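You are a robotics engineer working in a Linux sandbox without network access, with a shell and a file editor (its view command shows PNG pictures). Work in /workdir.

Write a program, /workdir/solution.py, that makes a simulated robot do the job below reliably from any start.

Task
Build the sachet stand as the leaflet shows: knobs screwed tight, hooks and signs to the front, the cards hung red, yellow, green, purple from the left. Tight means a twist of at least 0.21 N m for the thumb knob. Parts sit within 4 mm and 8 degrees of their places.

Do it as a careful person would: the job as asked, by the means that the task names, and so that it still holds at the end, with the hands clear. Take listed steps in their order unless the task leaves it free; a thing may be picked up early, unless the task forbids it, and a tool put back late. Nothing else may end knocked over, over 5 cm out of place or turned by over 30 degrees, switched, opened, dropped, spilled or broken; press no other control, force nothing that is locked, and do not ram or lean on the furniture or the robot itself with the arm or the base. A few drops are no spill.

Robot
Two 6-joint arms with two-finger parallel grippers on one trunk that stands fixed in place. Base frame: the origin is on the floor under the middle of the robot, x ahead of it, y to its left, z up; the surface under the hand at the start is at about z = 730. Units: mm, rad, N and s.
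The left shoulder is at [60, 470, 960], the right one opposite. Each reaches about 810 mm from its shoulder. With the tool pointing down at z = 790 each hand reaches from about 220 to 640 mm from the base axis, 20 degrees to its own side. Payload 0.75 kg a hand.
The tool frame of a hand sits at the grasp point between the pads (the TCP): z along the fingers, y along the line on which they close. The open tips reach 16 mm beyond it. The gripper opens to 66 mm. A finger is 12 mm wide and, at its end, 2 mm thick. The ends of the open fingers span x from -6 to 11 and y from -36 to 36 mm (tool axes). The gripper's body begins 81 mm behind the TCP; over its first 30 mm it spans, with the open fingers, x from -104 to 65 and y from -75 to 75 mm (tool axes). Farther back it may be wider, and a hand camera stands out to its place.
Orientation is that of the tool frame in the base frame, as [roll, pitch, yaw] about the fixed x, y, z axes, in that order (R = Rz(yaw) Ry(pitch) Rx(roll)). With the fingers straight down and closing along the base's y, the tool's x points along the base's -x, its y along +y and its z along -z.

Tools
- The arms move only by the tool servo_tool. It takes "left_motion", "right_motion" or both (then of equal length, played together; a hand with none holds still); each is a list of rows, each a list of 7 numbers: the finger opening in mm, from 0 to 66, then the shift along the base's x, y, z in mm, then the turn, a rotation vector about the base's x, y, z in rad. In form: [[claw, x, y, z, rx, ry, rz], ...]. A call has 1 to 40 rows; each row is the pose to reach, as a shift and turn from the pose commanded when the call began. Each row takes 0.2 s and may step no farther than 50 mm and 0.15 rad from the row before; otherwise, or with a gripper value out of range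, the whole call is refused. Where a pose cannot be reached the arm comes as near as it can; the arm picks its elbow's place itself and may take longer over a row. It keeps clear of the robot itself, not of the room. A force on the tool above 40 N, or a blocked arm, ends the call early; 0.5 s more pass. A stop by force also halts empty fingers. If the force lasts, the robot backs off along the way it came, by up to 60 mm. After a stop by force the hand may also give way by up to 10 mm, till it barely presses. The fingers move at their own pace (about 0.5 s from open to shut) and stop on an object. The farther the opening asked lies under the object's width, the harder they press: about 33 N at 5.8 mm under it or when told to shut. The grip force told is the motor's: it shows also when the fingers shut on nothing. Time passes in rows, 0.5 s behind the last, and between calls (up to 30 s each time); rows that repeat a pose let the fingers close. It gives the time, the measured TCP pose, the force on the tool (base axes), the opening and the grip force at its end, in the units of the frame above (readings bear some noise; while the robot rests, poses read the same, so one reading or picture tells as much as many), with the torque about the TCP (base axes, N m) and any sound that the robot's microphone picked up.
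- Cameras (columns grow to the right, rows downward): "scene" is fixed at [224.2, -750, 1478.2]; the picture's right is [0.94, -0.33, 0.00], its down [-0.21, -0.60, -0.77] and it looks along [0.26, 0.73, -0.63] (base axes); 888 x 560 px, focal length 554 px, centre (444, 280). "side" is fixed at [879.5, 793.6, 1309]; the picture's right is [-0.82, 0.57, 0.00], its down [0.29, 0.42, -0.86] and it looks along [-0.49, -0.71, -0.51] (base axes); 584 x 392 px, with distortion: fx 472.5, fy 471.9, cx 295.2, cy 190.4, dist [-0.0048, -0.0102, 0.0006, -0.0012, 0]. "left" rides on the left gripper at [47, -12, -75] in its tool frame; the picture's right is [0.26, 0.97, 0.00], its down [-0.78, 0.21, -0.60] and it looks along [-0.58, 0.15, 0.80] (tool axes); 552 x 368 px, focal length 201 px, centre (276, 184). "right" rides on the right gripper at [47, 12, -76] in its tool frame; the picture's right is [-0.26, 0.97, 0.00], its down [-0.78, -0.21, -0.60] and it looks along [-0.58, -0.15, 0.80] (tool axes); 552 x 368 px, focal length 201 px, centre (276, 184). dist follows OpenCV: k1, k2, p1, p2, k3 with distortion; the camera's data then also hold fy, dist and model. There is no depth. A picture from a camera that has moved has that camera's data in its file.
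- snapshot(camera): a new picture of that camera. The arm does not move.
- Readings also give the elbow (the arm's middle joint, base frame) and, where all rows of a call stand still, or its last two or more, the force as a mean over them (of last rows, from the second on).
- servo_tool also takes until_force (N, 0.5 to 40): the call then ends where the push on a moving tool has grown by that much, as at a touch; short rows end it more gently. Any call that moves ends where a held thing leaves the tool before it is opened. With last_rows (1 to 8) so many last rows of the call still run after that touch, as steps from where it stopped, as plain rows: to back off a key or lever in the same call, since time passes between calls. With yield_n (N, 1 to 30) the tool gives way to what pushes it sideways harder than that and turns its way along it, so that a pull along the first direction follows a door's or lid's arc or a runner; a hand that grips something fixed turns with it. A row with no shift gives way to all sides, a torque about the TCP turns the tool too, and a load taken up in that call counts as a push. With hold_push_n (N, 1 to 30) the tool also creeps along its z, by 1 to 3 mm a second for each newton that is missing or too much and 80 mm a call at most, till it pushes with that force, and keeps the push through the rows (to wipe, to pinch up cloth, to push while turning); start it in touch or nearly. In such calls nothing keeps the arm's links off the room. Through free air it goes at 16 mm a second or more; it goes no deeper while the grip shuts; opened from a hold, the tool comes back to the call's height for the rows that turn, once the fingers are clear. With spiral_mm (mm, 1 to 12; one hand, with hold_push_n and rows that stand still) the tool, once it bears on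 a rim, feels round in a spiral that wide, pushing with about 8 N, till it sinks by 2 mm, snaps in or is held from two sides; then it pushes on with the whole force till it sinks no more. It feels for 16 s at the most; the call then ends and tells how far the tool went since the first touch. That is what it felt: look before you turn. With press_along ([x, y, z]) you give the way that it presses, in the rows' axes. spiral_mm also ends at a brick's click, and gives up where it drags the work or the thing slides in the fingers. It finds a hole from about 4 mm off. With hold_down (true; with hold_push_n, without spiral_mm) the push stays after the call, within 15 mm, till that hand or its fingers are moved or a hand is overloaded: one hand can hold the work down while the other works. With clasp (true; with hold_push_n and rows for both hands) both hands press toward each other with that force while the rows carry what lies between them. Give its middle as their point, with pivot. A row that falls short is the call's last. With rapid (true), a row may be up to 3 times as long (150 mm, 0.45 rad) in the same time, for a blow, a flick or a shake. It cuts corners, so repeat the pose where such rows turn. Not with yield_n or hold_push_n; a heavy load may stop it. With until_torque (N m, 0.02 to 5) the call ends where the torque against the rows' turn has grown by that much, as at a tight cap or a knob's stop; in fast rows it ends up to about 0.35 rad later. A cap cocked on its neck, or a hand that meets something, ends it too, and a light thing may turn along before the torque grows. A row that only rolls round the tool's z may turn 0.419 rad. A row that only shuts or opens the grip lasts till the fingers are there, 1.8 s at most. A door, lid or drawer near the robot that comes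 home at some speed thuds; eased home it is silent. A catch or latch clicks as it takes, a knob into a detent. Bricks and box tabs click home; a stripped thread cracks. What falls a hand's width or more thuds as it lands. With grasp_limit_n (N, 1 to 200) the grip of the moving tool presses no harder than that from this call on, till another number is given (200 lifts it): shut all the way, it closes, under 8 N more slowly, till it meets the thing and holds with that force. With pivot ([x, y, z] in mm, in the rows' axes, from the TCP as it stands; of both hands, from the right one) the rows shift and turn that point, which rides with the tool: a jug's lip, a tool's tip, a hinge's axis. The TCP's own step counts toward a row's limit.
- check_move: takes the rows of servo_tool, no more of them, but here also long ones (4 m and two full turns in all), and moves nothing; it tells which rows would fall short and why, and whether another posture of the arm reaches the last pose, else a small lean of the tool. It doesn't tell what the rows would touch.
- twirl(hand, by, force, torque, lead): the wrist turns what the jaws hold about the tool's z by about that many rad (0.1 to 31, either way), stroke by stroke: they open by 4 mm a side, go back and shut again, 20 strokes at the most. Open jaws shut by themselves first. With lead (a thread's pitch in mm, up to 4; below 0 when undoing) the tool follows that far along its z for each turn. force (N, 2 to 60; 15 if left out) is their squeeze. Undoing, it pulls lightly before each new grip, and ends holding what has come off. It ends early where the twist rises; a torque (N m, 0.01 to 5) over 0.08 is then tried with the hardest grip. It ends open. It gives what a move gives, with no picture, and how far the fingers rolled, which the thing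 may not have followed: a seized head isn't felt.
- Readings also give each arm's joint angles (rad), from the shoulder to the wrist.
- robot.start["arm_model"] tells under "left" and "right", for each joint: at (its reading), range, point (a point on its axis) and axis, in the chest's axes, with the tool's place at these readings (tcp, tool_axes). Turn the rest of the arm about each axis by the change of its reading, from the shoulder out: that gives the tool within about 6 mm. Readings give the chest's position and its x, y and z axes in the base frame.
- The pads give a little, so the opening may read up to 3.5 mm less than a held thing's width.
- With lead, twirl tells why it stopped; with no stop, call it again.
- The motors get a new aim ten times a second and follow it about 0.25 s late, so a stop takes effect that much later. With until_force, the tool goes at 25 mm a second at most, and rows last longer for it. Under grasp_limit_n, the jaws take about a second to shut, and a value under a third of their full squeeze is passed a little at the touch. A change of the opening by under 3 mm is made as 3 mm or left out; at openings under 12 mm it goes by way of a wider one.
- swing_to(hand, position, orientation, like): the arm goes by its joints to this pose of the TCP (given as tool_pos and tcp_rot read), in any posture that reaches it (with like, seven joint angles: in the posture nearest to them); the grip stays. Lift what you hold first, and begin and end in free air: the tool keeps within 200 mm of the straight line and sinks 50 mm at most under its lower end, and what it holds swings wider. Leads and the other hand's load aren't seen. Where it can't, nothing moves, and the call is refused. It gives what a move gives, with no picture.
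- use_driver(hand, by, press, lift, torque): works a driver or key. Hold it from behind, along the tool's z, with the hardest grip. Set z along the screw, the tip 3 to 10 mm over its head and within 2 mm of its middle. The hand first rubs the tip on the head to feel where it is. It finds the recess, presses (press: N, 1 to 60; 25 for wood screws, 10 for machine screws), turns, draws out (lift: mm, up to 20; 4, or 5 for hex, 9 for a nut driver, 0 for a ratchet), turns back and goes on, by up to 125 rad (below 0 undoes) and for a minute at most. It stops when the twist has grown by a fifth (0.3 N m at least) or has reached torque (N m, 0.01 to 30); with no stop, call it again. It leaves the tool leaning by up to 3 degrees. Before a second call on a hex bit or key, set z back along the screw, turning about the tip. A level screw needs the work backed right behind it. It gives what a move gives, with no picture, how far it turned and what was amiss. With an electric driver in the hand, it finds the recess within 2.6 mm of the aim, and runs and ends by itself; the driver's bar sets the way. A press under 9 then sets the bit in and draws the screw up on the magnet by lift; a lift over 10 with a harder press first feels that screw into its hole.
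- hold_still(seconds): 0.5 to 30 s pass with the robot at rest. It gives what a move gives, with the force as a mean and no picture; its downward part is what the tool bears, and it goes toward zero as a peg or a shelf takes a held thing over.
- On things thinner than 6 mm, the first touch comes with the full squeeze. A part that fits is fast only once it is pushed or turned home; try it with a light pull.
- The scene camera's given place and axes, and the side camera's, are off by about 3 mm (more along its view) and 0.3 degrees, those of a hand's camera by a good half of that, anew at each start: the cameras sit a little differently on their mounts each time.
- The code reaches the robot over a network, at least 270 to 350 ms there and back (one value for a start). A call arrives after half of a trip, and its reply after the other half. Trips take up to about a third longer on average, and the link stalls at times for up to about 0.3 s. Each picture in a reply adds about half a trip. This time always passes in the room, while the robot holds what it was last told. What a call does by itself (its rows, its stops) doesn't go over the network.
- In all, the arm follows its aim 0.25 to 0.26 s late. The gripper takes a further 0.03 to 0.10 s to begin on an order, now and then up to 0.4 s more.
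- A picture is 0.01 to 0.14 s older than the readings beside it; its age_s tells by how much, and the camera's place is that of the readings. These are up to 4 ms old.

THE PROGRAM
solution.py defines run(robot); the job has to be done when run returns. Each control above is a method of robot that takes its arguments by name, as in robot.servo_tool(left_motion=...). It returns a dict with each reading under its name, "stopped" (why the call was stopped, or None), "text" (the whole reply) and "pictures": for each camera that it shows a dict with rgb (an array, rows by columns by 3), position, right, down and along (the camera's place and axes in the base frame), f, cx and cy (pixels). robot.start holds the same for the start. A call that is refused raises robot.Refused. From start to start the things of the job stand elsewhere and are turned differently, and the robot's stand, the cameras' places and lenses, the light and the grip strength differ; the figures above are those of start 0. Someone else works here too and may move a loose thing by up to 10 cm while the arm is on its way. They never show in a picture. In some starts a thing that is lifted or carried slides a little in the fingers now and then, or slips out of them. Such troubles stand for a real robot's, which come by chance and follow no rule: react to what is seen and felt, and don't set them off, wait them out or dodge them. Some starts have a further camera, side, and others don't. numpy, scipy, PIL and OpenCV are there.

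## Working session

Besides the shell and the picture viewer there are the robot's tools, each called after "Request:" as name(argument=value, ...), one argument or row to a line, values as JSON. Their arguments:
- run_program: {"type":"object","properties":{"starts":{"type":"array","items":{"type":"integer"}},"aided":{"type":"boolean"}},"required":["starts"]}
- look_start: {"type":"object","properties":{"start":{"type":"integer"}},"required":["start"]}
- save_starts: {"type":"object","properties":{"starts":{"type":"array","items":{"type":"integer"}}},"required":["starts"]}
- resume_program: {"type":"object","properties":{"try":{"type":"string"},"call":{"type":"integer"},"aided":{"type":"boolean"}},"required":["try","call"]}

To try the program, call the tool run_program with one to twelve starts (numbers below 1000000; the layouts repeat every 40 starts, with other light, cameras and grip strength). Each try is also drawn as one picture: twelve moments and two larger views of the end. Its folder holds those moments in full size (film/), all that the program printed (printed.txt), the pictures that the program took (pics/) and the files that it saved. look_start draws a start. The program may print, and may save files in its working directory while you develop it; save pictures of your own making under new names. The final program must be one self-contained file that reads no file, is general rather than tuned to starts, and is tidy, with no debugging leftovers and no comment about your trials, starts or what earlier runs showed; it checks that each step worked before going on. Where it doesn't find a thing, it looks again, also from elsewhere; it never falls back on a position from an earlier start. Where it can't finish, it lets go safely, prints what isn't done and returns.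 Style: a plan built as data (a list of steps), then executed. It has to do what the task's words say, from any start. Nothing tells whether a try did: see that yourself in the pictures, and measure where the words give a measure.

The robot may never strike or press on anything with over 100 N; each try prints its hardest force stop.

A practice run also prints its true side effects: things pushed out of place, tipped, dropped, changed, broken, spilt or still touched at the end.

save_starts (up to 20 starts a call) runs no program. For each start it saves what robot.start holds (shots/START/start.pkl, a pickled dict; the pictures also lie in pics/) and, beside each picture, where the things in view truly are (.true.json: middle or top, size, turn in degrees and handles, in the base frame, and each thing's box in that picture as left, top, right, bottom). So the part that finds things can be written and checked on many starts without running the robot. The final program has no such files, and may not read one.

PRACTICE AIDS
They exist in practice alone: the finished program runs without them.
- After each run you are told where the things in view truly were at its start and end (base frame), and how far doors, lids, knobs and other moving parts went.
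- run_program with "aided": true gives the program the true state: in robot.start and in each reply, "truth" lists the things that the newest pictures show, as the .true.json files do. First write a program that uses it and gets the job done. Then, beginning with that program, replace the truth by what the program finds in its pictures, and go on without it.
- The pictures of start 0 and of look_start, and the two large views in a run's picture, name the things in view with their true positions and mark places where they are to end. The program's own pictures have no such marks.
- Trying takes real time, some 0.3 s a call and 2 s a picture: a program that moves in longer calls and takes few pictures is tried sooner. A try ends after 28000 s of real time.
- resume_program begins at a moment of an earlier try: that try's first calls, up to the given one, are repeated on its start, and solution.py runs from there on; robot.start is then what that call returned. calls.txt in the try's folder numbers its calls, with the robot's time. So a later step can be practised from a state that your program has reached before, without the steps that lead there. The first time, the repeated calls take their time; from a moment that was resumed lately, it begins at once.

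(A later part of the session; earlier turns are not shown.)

Request:
run_program(
  starts=[75,76,77,78,79,80,81,82,83,84],
  aided=true,
)

```text
start 75: the program ran to its end; ended at 2785 s after 1171 calls; force stops 5, the hardest at 40 N; side effects: none; picture: runs/048_start75/film.png
truly, at the start (base frame, mm): sachet stand foot middle [483.0, -20.0, 755.0], turned 26.0 degrees; sachet price plate middle [381.0, -355.0, 764.0], turned -82.0 degrees; cross bar middle [455.0, 391.0, 749.0], turned 9.0 degrees; square post middle [604.0, 301.0, 851.0], turned -91.0 degrees; square post middle [603.0, 231.0, 851.0], turned -91.0 degrees; display hook middle [418.0, 299.0, 754.0], turned -91.0 degrees; display hook middle [418.0, 251.0, 754.0], turned -91.0 degrees; display hook middle [417.0, 203.0, 754.0], turned -91.0 degrees; display hook middle [416.0, 155.0, 754.0], turned -91.0 degrees; spice header middle [471.0, -343.0, 769.0], turned -82.0 degrees; chilli sachet card middle [590.0, -294.0, 813.0], turned -82.0 degrees; turmeric sachet card middle [608.0, -420.0, 813.0], turned -82.0 degrees; mint sachet card middle [581.0, -230.0, 813.0], turned -82.0 degrees; masala sachet card middle [599.0, -357.0, 813.0], turned -82.0 degrees; thumb knob middle [627.0, 151.0, 746.0], turned 112.0 degrees; thumb knob middle [537.0, 167.0, 746.0], turned -91.0 degrees
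truly, at the end (base frame, mm): sachet stand foot middle [381.0, -58.0, 755.0], turned -92.0 degrees; sachet price plate middle [336.0, -57.0, 764.0], turned -92.0 degrees; cross bar middle [408.0, -60.0, 945.0], turned -92.0 degrees; square post middle [415.0, 74.0, 851.0], turned -92.0 degrees; square post middle [405.0, -193.0, 851.0], turned -92.0 degrees; display hook middle [369.0, -89.0, 953.0], turned -92.0 degrees; display hook middle [371.0, -27.0, 953.0], turned -92.0 degrees; display hook middle [366.0, -151.0, 953.0], turned -92.0 degrees; display hook middle [374.0, 34.0, 953.0], turned -92.0 degrees; spice header middle [416.0, -60.0, 972.0], turned -92.0 degrees; chilli sachet card middle [368.0, 35.0, 897.0], turned -92.0 degrees; turmeric sachet card middle [365.0, -27.0, 897.0], turned -93.0 degrees; mint sachet card middle [365.0, -89.0, 897.0], turned -92.0 degrees; masala sachet card middle [362.0, -151.0, 897.0], turned -92.0 degrees; thumb knob middle [414.0, 73.0, 960.0], turned 68.0 degrees; sachet board middle [491.0, -340.0, 749.0], turned -82.0 degrees
done; cpu 244

start 76: the program ran to its end; ended at 2473 s after 1075 calls; force stops 2, the hardest at 40 N; side effects: none; picture: runs/048_start76/film.png
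truly, at the start (base frame, mm): sachet stand foot middle [419.0, -18.0, 755.0], turned -54.0 degrees; sachet price plate middle [356.0, -358.0, 764.0], turned -94.0 degrees; cross bar middle [436.0, 404.0, 753.0], turned 0.0 degrees; square post middle [546.0, 350.0, 851.0], turned -90.0 degrees; square post middle [546.0, 280.0, 851.0], turned -90.0 degrees; display hook middle [360.0, 346.0, 754.0], turned -90.0 degrees; display hook middle [360.0, 298.0, 754.0], turned -90.0 degrees; display hook middle [360.0, 250.0, 754.0], turned -90.0 degrees; display hook middle [360.0, 202.0, 754.0], turned -90.0 degrees; spice header middle [445.0, -364.0, 769.0], turned -94.0 degrees; chilli sachet card middle [572.0, -339.0, 813.0], turned -94.0 degrees; turmeric sachet card middle [564.0, -467.0, 813.0], turned -94.0 degrees; mint sachet card middle [576.0, -276.0, 813.0], turned -94.0 degrees; masala sachet card middle [568.0, -403.0, 813.0], turned -94.0 degrees; thumb knob middle [551.0, 215.0, 746.0], turned -90.0 degrees; thumb knob middle [471.0, 229.0, 746.0], turned -63.0 degrees
truly, at the end (base frame, mm): sachet stand foot middle [325.0, -22.0, 755.0], turned -85.0 degrees; sachet price plate middle [281.0, -26.0, 764.0], turned -85.0 degrees; cross bar middle [353.0, -21.0, 945.0], turned -86.0 degrees; square post middle [344.0, 114.0, 851.0], turned -86.0 degrees; square post middle [365.0, -154.0, 851.0], turned -176.0 degrees; display hook middle [322.0, -116.0, 953.0], turned -86.0 degrees; display hook middle [317.0, -54.0, 953.0], turned -86.0 degrees; display hook middle [313.0, 8.0, 953.0], turned -86.0 degrees; display hook middle [308.0, 70.0, 953.0], turned -86.0 degrees; spice header middle [361.0, -20.0, 972.0], turned -86.0 degrees; chilli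 sachet card middle [302.0, 69.0, 897.0], turned -87.0 degrees; turmeric sachet card middle [309.0, 7.0, 897.0], turned -85.0 degrees; mint sachet card middle [312.0, -55.0, 897.0], turned -85.0 degrees; masala sachet card middle [320.0, -116.0, 897.0], turned -84.0 degrees; thumb knob middle [364.0, -154.0, 960.0], turned 57.0 degrees; thumb knob middle [343.0, 114.0, 960.0], turned -163.0 degrees
done; cpu 241

start 77: the program did not end by itself; ended at 347 s after 184 calls; force stops 6, the hardest at 40 N; side effects: none; picture: runs/048_start77/film.png
truly, at the start (base frame, mm): sachet stand foot middle [498.0, -18.0, 755.0], turned 26.0 degrees; sachet price plate middle [359.0, -317.0, 764.0], turned -91.0 degrees; cross bar middle [565.0, 380.0, 753.0], turned 173.0 degrees; square post middle [613.0, 328.0, 851.0], turned -96.0 degrees; square post middle [605.0, 258.0, 851.0], turned -96.0 degrees; display hook middle [428.0, 343.0, 754.0], turned -96.0 degrees; display hook middle [422.0, 296.0, 754.0], turned -96.0 degrees; display hook middle [417.0, 248.0, 754.0], turned -96.0 degrees; display hook middle [412.0, 200.0, 754.0], turned -96.0 degrees; spice header middle [449.0, -319.0, 769.0], turned -91.0 degrees; chilli sachet card middle [574.0, -290.0, 813.0], turned -91.0 degrees; turmeric sachet card middle [571.0, -418.0, 813.0], turned -91.0 degrees; mint sachet card middle [576.0, -226.0, 813.0], turned -91.0 degrees; masala sachet card middle [573.0, -354.0, 813.0], turned -91.0 degrees; thumb knob middle [603.0, 193.0, 746.0], turned -96.0 degrees; thumb knob middle [533.0, 201.0, 746.0], turned -96.0 degrees
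truly, at the end (base frame, mm): sachet stand foot middle [437.0, -58.0, 755.0], turned 6.0 degrees; sachet price plate middle [359.0, -317.0, 764.0], turned -91.0 degrees; cross bar middle [567.0, 381.0, 753.0], turned 173.0 degrees; square post middle [614.0, 329.0, 851.0], turned -97.0 degrees; square post middle [606.0, 259.0, 851.0], turned -97.0 degrees; display hook middle [429.0, 346.0, 754.0], turned -96.0 degrees; display hook middle [423.0, 298.0, 754.0], turned -96.0 degrees; display hook middle [418.0, 250.0, 754.0], turned -97.0 degrees; display hook middle [412.0, 203.0, 754.0], turned -97.0 degrees; spice header middle [449.0, -319.0, 769.0], turned -91.0 degrees; chilli sachet card middle [574.0, -290.0, 813.0], turned -91.0 degrees; turmeric sachet card middle [571.0, -418.0, 813.0], turned -91.0 degrees; mint sachet card middle [576.0, -226.0, 813.0], turned -91.0 degrees; masala sachet card middle [573.0, -354.0, 813.0], turned -91.0 degrees; thumb knob middle [603.0, 194.0, 746.0], turned -97.0 degrees; thumb knob middle [533.0, 202.0, 746.0], turned -97.0 degrees

start 78: the program ran to its end; ended at 2504 s after 1060 calls; force stops 0; side effects: none; picture: runs/048_start78/film.png
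truly, at the start (base frame, mm): sachet stand foot middle [450.0, -122.0, 755.0], turned -125.0 degrees; sachet price plate middle [402.0, -479.0, 764.0], turned -87.0 degrees; cross bar middle [479.0, 319.0, 753.0], turned -4.0 degrees; square post middle [584.0, 258.0, 851.0], turned -94.0 degrees; square post middle [579.0, 188.0, 851.0], turned -94.0 degrees; display hook middle [399.0, 267.0, 754.0], turned -94.0 degrees; display hook middle [395.0, 220.0, 754.0], turned -94.0 degrees; display hook middle [391.0, 172.0, 754.0], turned -94.0 degrees; display hook middle [388.0, 124.0, 754.0], turned -94.0 degrees; spice header middle [492.0, -474.0, 769.0], turned -87.0 degrees; chilli sachet card middle [615.0, -434.0, 813.0], turned -87.0 degrees; turmeric sachet card middle [623.0, -562.0, 813.0], turned -87.0 degrees; mint sachet card middle [611.0, -370.0, 813.0], turned -87.0 degrees; masala sachet card middle [619.0, -498.0, 813.0], turned -87.0 degrees; thumb knob middle [579.0, 123.0, 746.0], turned -94.0 degrees; thumb knob middle [509.0, 128.0, 746.0], turned -94.0 degrees
truly, at the end (base frame, mm): sachet stand foot middle [371.0, -85.0, 755.0], turned -90.0 degrees; sachet price plate middle [323.0, -85.0, 764.0], turned -90.0 degrees; cross bar middle [400.0, -84.0, 945.0], turned -89.0 degrees; square post middle [400.0, 49.0, 851.0], turned -90.0 degrees; square post middle [401.0, -218.0, 851.0], turned -90.0 degrees; display hook middle [363.0, -177.0, 953.0], turned -89.0 degrees; display hook middle [362.0, -115.0, 953.0], turned -89.0 degrees; display hook middle [362.0, -53.0, 953.0], turned -89.0 degrees; display hook middle [361.0, 9.0, 953.0], turned -89.0 degrees; spice header middle [410.0, -84.0, 972.0], turned -89.0 degrees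; chilli sachet card middle [357.0, 9.0, 897.0], turned -89.0 degrees; turmeric sachet card middle [359.0, -53.0, 897.0], turned -89.0 degrees; mint sachet card middle [355.0, -115.0, 897.0], turned -91.0 degrees; masala sachet card middle [359.0, -177.0, 897.0], turned -90.0 degrees; thumb knob middle [399.0, 49.0, 960.0], turned -123.0 degrees; thumb knob middle [401.0, -218.0, 960.0], turned 144.0 degrees
done; cpu 196

start 79: the program ran to its end; ended at 2047 s after 841 calls; force stops 0; side effects: none; picture: runs/048_start79/film.png
truly, at the start (base frame, mm): sachet stand foot middle [441.0, 37.0, 755.0], turned -163.0 degrees; sachet price plate middle [311.0, -262.0, 764.0], turned -94.0 degrees; cross bar middle [452.0, 492.0, 753.0], turned -9.0 degrees; square post middle [553.0, 423.0, 851.0], turned -99.0 degrees; square post middle [543.0, 354.0, 851.0], turned -99.0 degrees; display hook middle [369.0, 445.0, 754.0], turned -99.0 degrees; display hook middle [362.0, 398.0, 754.0], turned -99.0 degrees; display hook middle [355.0, 350.0, 754.0], turned -99.0 degrees; display hook middle [348.0, 303.0, 754.0], turned -99.0 degrees; spice header middle [401.0, -269.0, 769.0], turned -94.0 degrees; chilli sachet card middle [528.0, -246.0, 813.0], turned -94.0 degrees; turmeric sachet card middle [518.0, -374.0, 813.0], turned -94.0 degrees; mint sachet card middle [533.0, -182.0, 813.0], turned -94.0 degrees; masala sachet card middle [523.0, -310.0, 813.0], turned -94.0 degrees; thumb knob middle [522.0, 276.0, 746.0], turned -134.0 degrees; thumb knob middle [469.0, 299.0, 746.0], turned -99.0 degrees
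truly, at the end (base frame, mm): sachet stand foot middle [319.0, 45.0, 755.0], turned -87.0 degrees; sachet price plate middle [275.0, 43.0, 764.0], turned -87.0 degrees; cross bar middle [348.0, 46.0, 945.0], turned -87.0 degrees; square post middle [355.0, -87.0, 851.0], turned -88.0 degrees; square post middle [342.0, 181.0, 851.0], turned -87.0 degrees; display hook middle [312.0, 13.0, 953.0], turned -87.0 degrees; display hook middle [309.0, 75.0, 953.0], turned -87.0 degrees; display hook middle [314.0, -49.0, 953.0], turned -87.0 degrees; display hook middle [306.0, 138.0, 953.0], turned -87.0 degrees; spice header middle [356.0, 46.0, 972.0], turned -87.0 degrees; chilli sachet card middle [301.0, 137.0, 897.0], turned -88.0 degrees; turmeric sachet card middle [302.0, 75.0, 897.0], turned -87.0 degrees; mint sachet card middle [307.0, 13.0, 897.0], turned -87.0 degrees; masala sachet card middle [310.0, -49.0, 897.0], turned -88.0 degrees; thumb knob middle [341.0, 181.0, 960.0], turned 105.0 degrees; thumb knob middle [354.0, -87.0, 960.0], turned -118.0 degrees
done; cpu 180

start 80: the program ran to its end; ended at 2765 s after 1159 calls; force stops 9, the hardest at 40 N; side effects: none; picture: runs/048_start80/film.png
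truly, at the start (base frame, mm): sachet stand foot middle [444.0, -43.0, 755.0], turned 6.0 degrees; sachet price plate middle [331.0, -356.0, 764.0], turned -79.0 degrees; cross bar middle [399.0, 454.0, 745.0], turned -180.0 degrees; square post middle [532.0, 364.0, 851.0], turned -90.0 degrees; square post middle [532.0, 294.0, 851.0], turned -90.0 degrees; display hook middle [346.0, 358.0, 754.0], turned -90.0 degrees; display hook middle [346.0, 310.0, 754.0], turned -90.0 degrees; display hook middle [346.0, 262.0, 754.0], turned -90.0 degrees; display hook middle [346.0, 214.0, 754.0], turned -90.0 degrees; spice header middle [420.0, -339.0, 769.0], turned -79.0 degrees; chilli sachet card middle [536.0, -283.0, 813.0], turned -79.0 degrees; turmeric sachet card middle [561.0, -409.0, 813.0], turned -79.0 degrees; mint sachet card middle [524.0, -220.0, 813.0], turned -79.0 degrees; masala sachet card middle [548.0, -346.0, 813.0], turned -79.0 degrees; thumb knob middle [537.0, 229.0, 746.0], turned -90.0 degrees; thumb knob middle [467.0, 229.0, 746.0], turned -90.0 degrees
truly, at the end (base frame, mm): sachet stand foot middle [322.0, -27.0, 755.0], turned -90.0 degrees; sachet price plate middle [276.0, -28.0, 764.0], turned -90.0 degrees; cross bar middle [352.0, -27.0, 945.0], turned -90.0 degrees; square post middle [352.0, 107.0, 851.0], turned -91.0 degrees; square post middle [352.0, -161.0, 851.0], turned 179.0 degrees; display hook middle [313.0, 66.0, 953.0], turned -90.0 degrees; display hook middle [314.0, 4.0, 953.0], turned -90.0 degrees; display hook middle [314.0, -58.0, 953.0], turned -90.0 degrees; display hook middle [315.0, -120.0, 953.0], turned -90.0 degrees; spice header middle [364.0, -27.0, 972.0], turned -90.0 degrees; chilli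 sachet card middle [308.0, 66.0, 897.0], turned -90.0 degrees; turmeric sachet card middle [309.0, 4.0, 897.0], turned -90.0 degrees; mint sachet card middle [309.0, -57.0, 897.0], turned -91.0 degrees; masala sachet card middle [310.0, -120.0, 897.0], turned -89.0 degrees; thumb knob middle [352.0, -161.0, 960.0], turned 52.0 degrees; thumb knob middle [351.0, 107.0, 960.0], turned 141.0 degrees
done; cpu 261

start 81: the program ran to its end; ended at 1999 s after 824 calls; force stops 7, the hardest at 40 N; side effects: none; picture: runs/048_start81/film.png
truly, at the start (base frame, mm): sachet stand foot middle [443.0, 51.0, 755.0], turned -21.0 degrees; sachet price plate middle [353.0, -294.0, 764.0], turned -93.0 degrees; cross bar middle [402.0, 473.0, 746.0], turned 173.0 degrees; square post middle [575.0, 388.0, 851.0], turned -87.0 degrees; square post middle [578.0, 319.0, 851.0], turned -87.0 degrees; display hook middle [390.0, 375.0, 754.0], turned -87.0 degrees; display hook middle [392.0, 327.0, 754.0], turned -87.0 degrees; display hook middle [394.0, 279.0, 754.0], turned -87.0 degrees; display hook middle [396.0, 231.0, 754.0], turned -87.0 degrees; spice header middle [442.0, -299.0, 769.0], turned -93.0 degrees; chilli sachet card middle [569.0, -274.0, 813.0], turned -93.0 degrees; turmeric sachet card middle [562.0, -402.0, 813.0], turned -93.0 degrees; mint sachet card middle [572.0, -210.0, 813.0], turned -93.0 degrees; masala sachet card middle [565.0, -338.0, 813.0], turned -93.0 degrees; thumb knob middle [586.0, 254.0, 746.0], turned -87.0 degrees; thumb knob middle [500.0, 244.0, 746.0], turned -132.0 degrees
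truly, at the end (base frame, mm): sachet stand foot middle [320.0, 2.0, 755.0], turned -92.0 degrees; sachet price plate middle [275.0, 3.0, 764.0], turned -92.0 degrees; cross bar middle [348.0, 0.0, 945.0], turned -92.0 degrees; square post middle [346.0, -133.0, 851.0], turned -93.0 degrees; square post middle [353.0, 135.0, 851.0], turned -93.0 degrees; display hook middle [307.0, -92.0, 953.0], turned -92.0 degrees; display hook middle [309.0, -30.0, 953.0], turned -92.0 degrees; display hook middle [312.0, 94.0, 953.0], turned -92.0 degrees; display hook middle [311.0, 32.0, 953.0], turned -92.0 degrees; spice header middle [358.0, 0.0, 972.0], turned -92.0 degrees; chilli sachet card middle [307.0, 94.0, 897.0], turned -92.0 degrees; turmeric sachet card middle [305.0, 32.0, 897.0], turned -91.0 degrees; mint sachet card middle [304.0, -30.0, 897.0], turned -91.0 degrees; masala sachet card middle [302.0, -92.0, 897.0], turned -90.0 degrees; thumb knob middle [353.0, 135.0, 960.0], turned 139.0 degrees; thumb knob middle [345.0, -133.0, 960.0], turned -84.0 degrees
done; cpu 181

start 82: the program ran to its end; ended at 1950 s after 816 calls; force stops 7, the hardest at 40 N; side effects: none; picture: runs/048_start82/film.png
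truly, at the start (base frame, mm): sachet stand foot middle [447.0, -36.0, 755.0], turned -160.0 degrees; sachet price plate middle [340.0, -385.0, 764.0], turned -83.0 degrees; cross bar middle [424.0, 429.0, 746.0], turned 158.0 degrees; square post middle [575.0, 317.0, 851.0], turned -99.0 degrees; square post middle [564.0, 248.0, 851.0], turned -99.0 degrees; display hook middle [391.0, 340.0, 754.0], turned -99.0 degrees; display hook middle [383.0, 293.0, 754.0], turned -99.0 degrees; display hook middle [376.0, 245.0, 754.0], turned -99.0 degrees; display hook middle [369.0, 198.0, 754.0], turned -99.0 degrees; spice header middle [430.0, -374.0, 769.0], turned -83.0 degrees; chilli sachet card middle [550.0, -326.0, 813.0], turned -83.0 degrees; turmeric sachet card middle [566.0, -453.0, 813.0], turned -83.0 degrees; mint sachet card middle [542.0, -263.0, 813.0], turned -83.0 degrees; masala sachet card middle [558.0, -390.0, 813.0], turned -83.0 degrees; thumb knob middle [559.0, 183.0, 746.0], turned -99.0 degrees; thumb knob middle [490.0, 193.0, 746.0], turned -99.0 degrees
truly, at the end (base frame, mm): sachet stand foot middle [329.0, -37.0, 755.0], turned -95.0 degrees; sachet price plate middle [285.0, -34.0, 764.0], turned -95.0 degrees; cross bar middle [358.0, -40.0, 945.0], turned -95.0 degrees; square post middle [371.0, 94.0, 851.0], turned -95.0 degrees; square post middle [348.0, -174.0, 851.0], turned 174.0 degrees; display hook middle [323.0, -6.0, 953.0], turned -95.0 degrees; display hook middle [317.0, -67.0, 953.0], turned -95.0 degrees; display hook middle [328.0, 56.0, 953.0], turned -95.0 degrees; display hook middle [312.0, -129.0, 953.0], turned -95.0 degrees; spice header middle [366.0, -40.0, 972.0], turned -95.0 degrees;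 chilli sachet card middle [324.0, 57.0, 897.0], turned -97.0 degrees; turmeric sachet card middle [317.0, -5.0, 897.0], turned -96.0 degrees; mint sachet card middle [313.0, -67.0, 897.0], turned -96.0 degrees; masala sachet card middle [308.0, -129.0, 897.0], turned -95.0 degrees; thumb knob middle [371.0, 95.0, 960.0], turned 156.0 degrees; thumb knob middle [347.0, -174.0, 960.0], turned 134.0 degrees
done; cpu 182

start 83: the program ran to its end; ended at 2292 s after 986 calls; force stops 3, the hardest at 40 N; side effects: none; picture: runs/048_start83/film.png
truly, at the start (base frame, mm): sachet stand foot middle [433.0, -70.0, 755.0], turned -153.0 degrees; sachet price plate middle [326.0, -387.0, 764.0], turned -83.0 degrees; cross bar middle [419.0, 386.0, 753.0], turned 7.0 degrees; square post middle [534.0, 347.0, 851.0], turned -83.0 degrees; square post middle [542.0, 277.0, 851.0], turned -83.0 degrees; display hook middle [350.0, 320.0, 754.0], turned -83.0 degrees; display hook middle [356.0, 272.0, 754.0], turned -83.0 degrees; display hook middle [382.0, 227.0, 749.0], turned -83.0 degrees; display hook middle [367.0, 177.0, 754.0], turned -83.0 degrees; spice header middle [415.0, -376.0, 769.0], turned -83.0 degrees; chilli sachet card middle [536.0, -330.0, 813.0], turned -83.0 degrees; turmeric sachet card middle [551.0, -457.0, 813.0], turned -83.0 degrees; mint sachet card middle [528.0, -266.0, 813.0], turned -83.0 degrees; masala sachet card middle [543.0, -393.0, 813.0], turned -83.0 degrees; thumb knob middle [540.0, 215.0, 746.0], turned -83.0 degrees; thumb knob middle [485.0, 205.0, 746.0], turned -83.0 degrees
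truly, at the end (base frame, mm): sachet stand foot middle [318.0, -45.0, 755.0], turned -93.0 degrees; sachet price plate middle [272.0, -43.0, 764.0], turned -93.0 degrees; cross bar middle [347.0, -47.0, 945.0], turned -93.0 degrees; square post middle [341.0, -180.0, 851.0], turned -94.0 degrees; square post middle [355.0, 87.0, 851.0], turned -94.0 degrees; display hook middle [311.0, -14.0, 953.0], turned -93.0 degrees; display hook middle [307.0, -75.0, 953.0], turned -93.0 degrees; display hook middle [304.0, -137.0, 953.0], turned -93.0 degrees; display hook middle [314.0, 48.0, 953.0], turned -93.0 degrees; spice header middle [357.0, -48.0, 972.0], turned -94.0 degrees; chilli sachet card middle [311.0, 49.0, 897.0], turned -96.0 degrees; turmeric sachet card middle [305.0, -14.0, 897.0], turned -94.0 degrees; mint sachet card middle [303.0, -75.0, 897.0], turned -93.0 degrees; masala sachet card middle [299.0, -137.0, 897.0], turned -93.0 degrees; thumb knob middle [340.0, -180.0, 960.0], turned 137.0 degrees; thumb knob middle [354.0, 87.0, 960.0], turned 139.0 degrees
done; cpu 201

start 84: the program did not end by itself; ended at 1264 s after 563 calls; force stops 3, the hardest at 40 N; side effects: none; picture: runs/048_start84/film.png
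truly, at the start (base frame, mm): sachet stand foot middle [514.0, -196.0, 755.0], turned -166.0 degrees; sachet price plate middle [387.0, -526.0, 764.0], turned -77.0 degrees; cross bar middle [637.0, 270.0, 741.0], turned -89.0 degrees; square post middle [583.0, 206.0, 851.0], turned -89.0 degrees; square post middle [585.0, 136.0, 851.0], turned -89.0 degrees; display hook middle [425.0, 225.0, 743.0], turned -114.0 degrees; display hook middle [399.0, 149.0, 754.0], turned -89.0 degrees; display hook middle [400.0, 101.0, 754.0], turned -89.0 degrees; display hook middle [443.0, 57.0, 749.0], turned 91.0 degrees; spice header middle [475.0, -506.0, 769.0], turned -77.0 degrees; chilli sachet card middle [589.0, -447.0, 813.0], turned -77.0 degrees; turmeric sachet card middle [618.0, -572.0, 813.0], turned -77.0 degrees; mint sachet card middle [575.0, -384.0, 813.0], turned -77.0 degrees; masala sachet card middle [603.0, -509.0, 813.0], turned -77.0 degrees; thumb knob middle [591.0, 71.0, 746.0], turned -89.0 degrees; thumb knob middle [521.0, 70.0, 746.0], turned -89.0 degrees
truly, at the end (base frame, mm): sachet stand foot middle [372.0, -193.0, 755.0], turned -91.0 degrees; sachet price plate middle [326.0, -193.0, 764.0], turned -91.0 degrees; cross bar middle [403.0, -194.0, 945.0], turned -91.0 degrees; square post middle [400.0, -328.0, 851.0], turned -92.0 degrees; square post middle [404.0, -60.0, 851.0], turned -91.0 degrees; display hook middle [429.0, 222.0, 743.0], turned -111.0 degrees; display hook middle [401.0, 143.0, 747.0], turned -87.0 degrees; display hook middle [404.0, 95.0, 747.0], turned -87.0 degrees; display hook middle [452.0, 54.0, 748.0], turned 92.0 degrees; spice header middle [475.0, -506.0, 769.0], turned -77.0 degrees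; chilli sachet card middle [589.0, -447.0, 813.0], turned -77.0 degrees; turmeric sachet card middle [618.0, -572.0, 813.0], turned -77.0 degrees; mint sachet card middle [575.0, -384.0, 813.0], turned -77.0 degrees; masala sachet card middle [604.0, -509.0, 813.0], turned -77.0 degrees; thumb knob middle [597.0, 72.0, 746.0], turned -88.0 degrees; thumb knob middle [400.0, -328.0, 960.0], turned 138.0 degrees
```

```bash
cd /workdir; for s in 77 84; do echo "---- $s"; cat runs/048_start$s/printed.txt | tail -5 | cut -c1-300; grep -a "== \|!!\|CRASH\|thud" runs/048_start$s/log.txt | cut -c1-140 | tail -12; tail -4 runs/048_start$s/log.txt | cut -c1-200; tail -2 runs/048_start$s/calls.txt | cut -c1-200; ls -l --time-style=full-iso runs/048_start$s/log.txt; done; free -m; dmesg 2>/dev/null | tail -5
```

```text
---- 77
[0 0] == 0 find the trays and the foot rss 123
[15 33] == 1 find the parts on the right tray rss 287
[19 43] == 2 find the parts on the left tray rss 314
[25 57] == 3 bring the foot within reach rss 322
[115 229] !! bring the foot within reach: the foot slipped out of the fingers
[179 339]   look left z5.3 foot:50/328 (0.1s)
[180 339]   look scene z4.9 foot:92/195 (0.1s)
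[180 339] pulled 7 (296.0 -81.7 762.0 | 178.3 29.0 100.9) gap 27.4 sq 29 F [ 16. -22. -17.]
[180 339] foot (428.9 -73.1 730.0 | 0.0 -0.0 6.7) [(10, 1), (16, 3), (4, 12), (18, 10)]
183 345.8 s servo_tool
184 346.2 s snapshot
-rw-r--r-- 1 agent agent 14138 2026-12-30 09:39:08.576381191 +0000 runs/048_start77/log.txt
---- 84
[378 876] == 8 set the right knob on its stud rss 443
[462 1077] == 9 screw the right knob tight rss 582
[519 1198] == 10 set the left knob on its stud rss 582
[520 1198] !! set the left knob on its stud: no hand can take the knob 2 to its place
[525 1202] !! set the left knob on its stud: no hand can take the knob 2 to its place
[530 1208] !! set the left knob on its stud: no hand can take the knob 2 to its place
[535 1215] !! set the left knob on its stud: no hand can take the knob 2 to its place
[540 1222] !! set the left knob on its stud: no hand can take the knob 2 to its place
[545 1228] !! set the left knob on its stud: no hand can take the knob 2 to its place
[550 1235] !! set the left knob on its stud: no hand can take the knob 2 to its place
[555 1242] !! set the left knob on its stud: no hand can take the knob 2 to its place
[560 1256] !! set the left knob on its stud: no hand can take the knob 2 to its place
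[558 1256]   look scene z0.7 RT:97/155 LT:92/165 foot:96/52 plate:100/9 header:100/7 red:81/27 yellow:71/28 green:72/29 purple:66/28 p1:96/25 p2:83/6 h1:92/32 h2:26/11 h3:14/7 k1:70/21 k2:84/23 bar:88
[559 1256]   look side z1.4 RT:78/315 LT:83/109 foot:90/198 plate:75/20 header:87/48 red:96/56 yellow:96/63 green:92/55 purple:98/60 p1:97/78 p2:83/67 h1:72/27 h2:49/26 h3:35/23 h4:51/20 k1:58/33 bar:
[560 1256]   way knob 2 inf []
[560 1256] !! set the left knob on its stud: no hand can take the knob 2 to its place
562 1263.0 s servo_tool
563 1263.5 s snapshot
-rw-r--r-- 1 agent agent 43068 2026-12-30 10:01:56.209893270 +0000 runs/048_start84/log.txt
               total        used        free      shared  buff/cache   available
Mem:            3984         361        3655          13         181        3622
Swap:              0           0           0
```

```bash
cd /workdir; for s in 75 76 78 79 80 81 82 83; do echo "---- $s $(grep -a '== 22' runs/048_start$s/log.txt | cut -c1-80)"; grep -a "!!\|CRASH\|thud\|NO WITNESS" runs/048_start$s/log.txt | cut -c1-140; done; python3 dev/st1.py 048
```

```text
---- 75 [1169 2776] == 22 take the hands clear rss 549
[136 271] !! bring the foot within reach: the foot has been moved
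[199 403] !! bring the foot within reach: the left tray has been moved
[646 1440] !! screw the left knob tight: the fingers did not close on the knob 2
[1145 2709] !! see that all parts have kept their places: the red card is not to be seen
---- 76 [1073 2464] == 22 take the hands clear rss 548
[238 394] !! bring the foot within reach: the foot slipped out of the fingers
---- 78 [1058 2495] == 22 take the hands clear rss 561
[58 136] !! bring the foot within reach: the foot slipped out of the fingers
[548 1205] !! screw the left knob tight: the fingers did not close on the knob 2
[581 1283] !! screw the left knob tight: the knob 2 has caught askew
[582 1284] !! screw the left knob tight: the left arm cannot go straight there
[588 1299] !! screw the left knob tight: the left arm was stopped: it fell short
---- 79 [839 2038] == 22 take the hands clear rss 494
[57 125] !! bring the foot within reach: the foot slipped out of the fingers
[584 1383] !! put a hook into hole 3: the hook 1 does not sit in its place
---- 80 [1157 2756] == 22 take the hands clear rss 490
[46 105] !! bring the foot within reach: the foot slipped out of the fingers
[192 356] !! bring the foot within reach: the foot slipped out of the fingers
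[213 396] !! bring the foot within reach: the foot slipped out of the fingers
[240 454] !! bring the foot within reach: the foot has been moved
[639 1436] !! set the left knob on its stud: the knob 1 has turned in the fingers
[646 1450] !! set the left knob on its stud: the left arm was stopped: it fell short
---- 81 [822 1989] == 22 take the hands clear rss 509
---- 82 [814 1941] == 22 take the hands clear rss 483
---- 83 [984 2284] == 22 take the hands clear rss 501
[81 159] !! bring the foot within reach: the foot has been moved
[125 242] !! bring the foot within reach: the foot slipped out of the fingers
[419 900] !! set the right knob on its stud: the knob 2 does not go in
slides: change of TRUE in-tool position between first watch and later / vs nominal
048_start76 357 post dt[ 0 0 -1] err[ 3 1 -4]; 951 yell dt[0 0 0] err[ 2 -5 0]
048_start78 202 post* dt err[0 1 6]; 207 post dt[0 0 0] err[0 1 4]; 214 post* dt[ 17 -1 -13] err[0 1 1]; 218 post* dt[-8 0 7] err[-1 1 11]; 223 post dt[0 0 0] err[ 0 1 10]; 227 post* dt[-3 0 2] err[ 0 1 15]; 235 post* dt[-12 0 9] err[ 2 6 59]
048_start79 172 post dt err[4 3 1]; 177 post dt[0 0 1] err[4 3 1]; 181 post dt[0 0 0] err[4 3 0]; 187 post* dt[ 5 0 -2] err[6 3 0]; 237 bar dt err[-5 0 1]; 675 red dt[0 0 0] err[-4 2 1]
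048_start80 500 knob* dt[0 0 0] err[ 0 1 -5]; 636 knob* dt[ 2 0 -3] err[2 0 0]
048_start84 281 bar dt err[-1 -4 -3]; 285 bar dt[0 0 0] err[-1 -5 0]; 304 bar dt err[-1 -4 1]; 327 bar dt err[-1 -5 2]; 332 bar* dt[-3 0 2] err[ 1 -3 -1]
plate 9 [(1, 9)]
post 22 [(0, 1), (1, 18), (2, 1), (3, 1), (4, 1)]
bar 11 [(0, 2), (1, 4), (2, 4), (4, 1)]
knob 26 [(0, 8), (1, 8), (2, 3), (3, 1), (4, 3), (5, 2), (7, 1)]
hook 43 [(1, 41), (2, 2)]
card 32 [(0, 32)]
header 8 [(1, 8)]
```

```bash
cd /workdir; ls -l --time-style=+%H:%M runs/048_*/log.txt | awk '{print $6,$7}'; ls -l --time-style=+%H:%M runs/048_*/film.png | awk '{print $6,$7}'; ./H 48 84 0 60 | grep -a "found\|edge\|==\|!!"; ./H 48 84 60 520 | grep -a "==\|!!\|way \|seated\|REFOUND\|pulled\|servo" | cut -c1-170
```

```text
10:29 runs/048_start75/log.txt
10:25 runs/048_start76/log.txt
09:39 runs/048_start77/log.txt
10:25 runs/048_start78/log.txt
10:16 runs/048_start79/log.txt
10:30 runs/048_start80/log.txt
10:15 runs/048_start81/log.txt
10:14 runs/048_start82/log.txt
10:21 runs/048_start83/log.txt
10:01 runs/048_start84/log.txt
00:00 runs/048_start75/film.png
00:00 runs/048_start76/film.png
00:00 runs/048_start77/film.png
00:00 runs/048_start78/film.png
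00:00 runs/048_start79/film.png
00:00 runs/048_start80/film.png
00:00 runs/048_start81/film.png
00:00 runs/048_start82/film.png
00:00 runs/048_start83/film.png
00:00 runs/048_start84/film.png
[0 0] == 0 find the trays and the foot rss 122
[16 49] == 1 find the parts on the right tray rss 281
[19 54] == 2 find the parts on the left tray rss 287
[27 84] == 3 bring the foot within reach rss 290
[60 153] <servo_tool> row 2 (right hand): F 40 N 
[62 153] pulled 9 (498.6 -64.8 758.3 | -179.6 29.7 -107.2) gap 30.9 sq 32 F [-24. -23. 8.]
[65 157] pulled 94 (405.0 -55.0 760.5 | -179.3 29.8 -90.9) gap 30.9 sq 34 F [ 19. 12. -12.]
[69 163] == 4 put the price plate into its holder rss 443
[70 163] way plate 0.0 [('right', 0, 0, 'foot', 0)]
[108 237] seated plate 0.0 0.1 -0.0 est [ 328. -192. 764.] y-91 t1 d[-2.1 -1.2 -0. ] y-91 t0
[108 237] == 5 stand the right post in its socket rss 443
[109 237] way post 1 10.0 [('left', 9, 55, 'foot', -135), ('right', 0, 55, 'foot', 135)]
[109 237] way post 2 10.0 [('left', 0, 55, 'foot', -135), ('right', 3, 55, 'foot', 135)]
[134 296] seated post 1 0.0 -0.2 -0.0 est [585. 207. 851.] y-88 t1 d[-3.1 -2.5 0. ] y-88 t0
[134 296] !! stand the right post in its socket: the post 1 is stuck
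[139 299] way post 1 10.0 [('left', 0, 55, 'foot', -135), ('right', 3, 55, 'foot', 135)]
[183 400] seated post 1 -0.0 0.3 -0.0 est [406. -60. 851.] y-180 t0 d[-1.6 0. -0. ] y179 t0
[183 400] way post 1 0.0 [('right', 3, 55, 'foot', 135)]
[220 504] seated post 1 -0.3 0.1 0.0 est [ 401. -328. 851.] y-90 t1 d[-0.8 -0.3 0.2] y-91 t0
[220 504] == 6 stand the left post in its socket rss 443
[221 504] way post 2 0.0 [('left', 0, 55, 'foot', -135)]
[224 521] !! stand the left post in its socket: the post 2 is not where it was
[230 534] REFOUND post 2 left tray est [588. 135. 851.] y-88 t0 d[-3.9 -0.4 -0.1] y-89 t0
[231 534] way post 2 1.5 [('left', 9, 55, 'foot', -135)]
[267 619] seated post 2 -0.1 0.0 0.1 est [407. -60. 851.] y-90 t0 d[-2.9 -0.2 0. ] y-91 t0
[267 619] == 7 lay the cross bar on the posts rss 443
[268 619] way bar 215.6 [('left', 192, 34, 'left tray', -222)]
[290 670] seated bar 1.4 -0.7 -0.4 est [413. 389. 737.] y-151 t1 d[-3.4 -3.3 0.5] y-150 t0
[290 670] way bar 45.2 [('left', 0, 0, 'left tray', 83), ('right', 22, 24, 'foot', 0)]
[314 740] seated bar -0.8 6.4 -2.3 est [353. 81. 743.] y93 t4 d[-2. -4.8 6.3] y93 t13
[314 740] way bar 9.8 [('right', 26, 24, 'foot', 0)]
[378 876] seated bar 0.1 -0.1 -0.1 est [ 403. -194. 944.] y-91 t0 d[-1.7 -0.8 0.7] y-91 t0
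[378 876] == 8 set the right knob on its stud rss 443
[379 876] way knob 1 27.0 [('left', 37, 32, 'bar', -108), ('right', 1, 18, 'post 1', 0)]
[379 876] way knob 2 inf []
[398 925] seated knob 1 1.2 -1.0 -0.1 est [401. -88. 959.] y-1 t0 d[0.7 0.7 0.8] y-112 t0
[398 925] way knob 1 1.0 [('right', 0, 0, 'post 1', 0)]
[462 1077] seated knob 1 -1.2 -0.4 1.3 est [ 401. -327. 968.] y-92 t1 d[-1. 0. -1.] y157 t0
[462 1077] == 9 screw the right knob tight rss 582
[519 1198] == 10 set the left knob on its stud rss 582
[520 1198] way knob 2 inf []
[520 1198] !! set the left knob on its stud: no hand can take the knob 2 to its place
```

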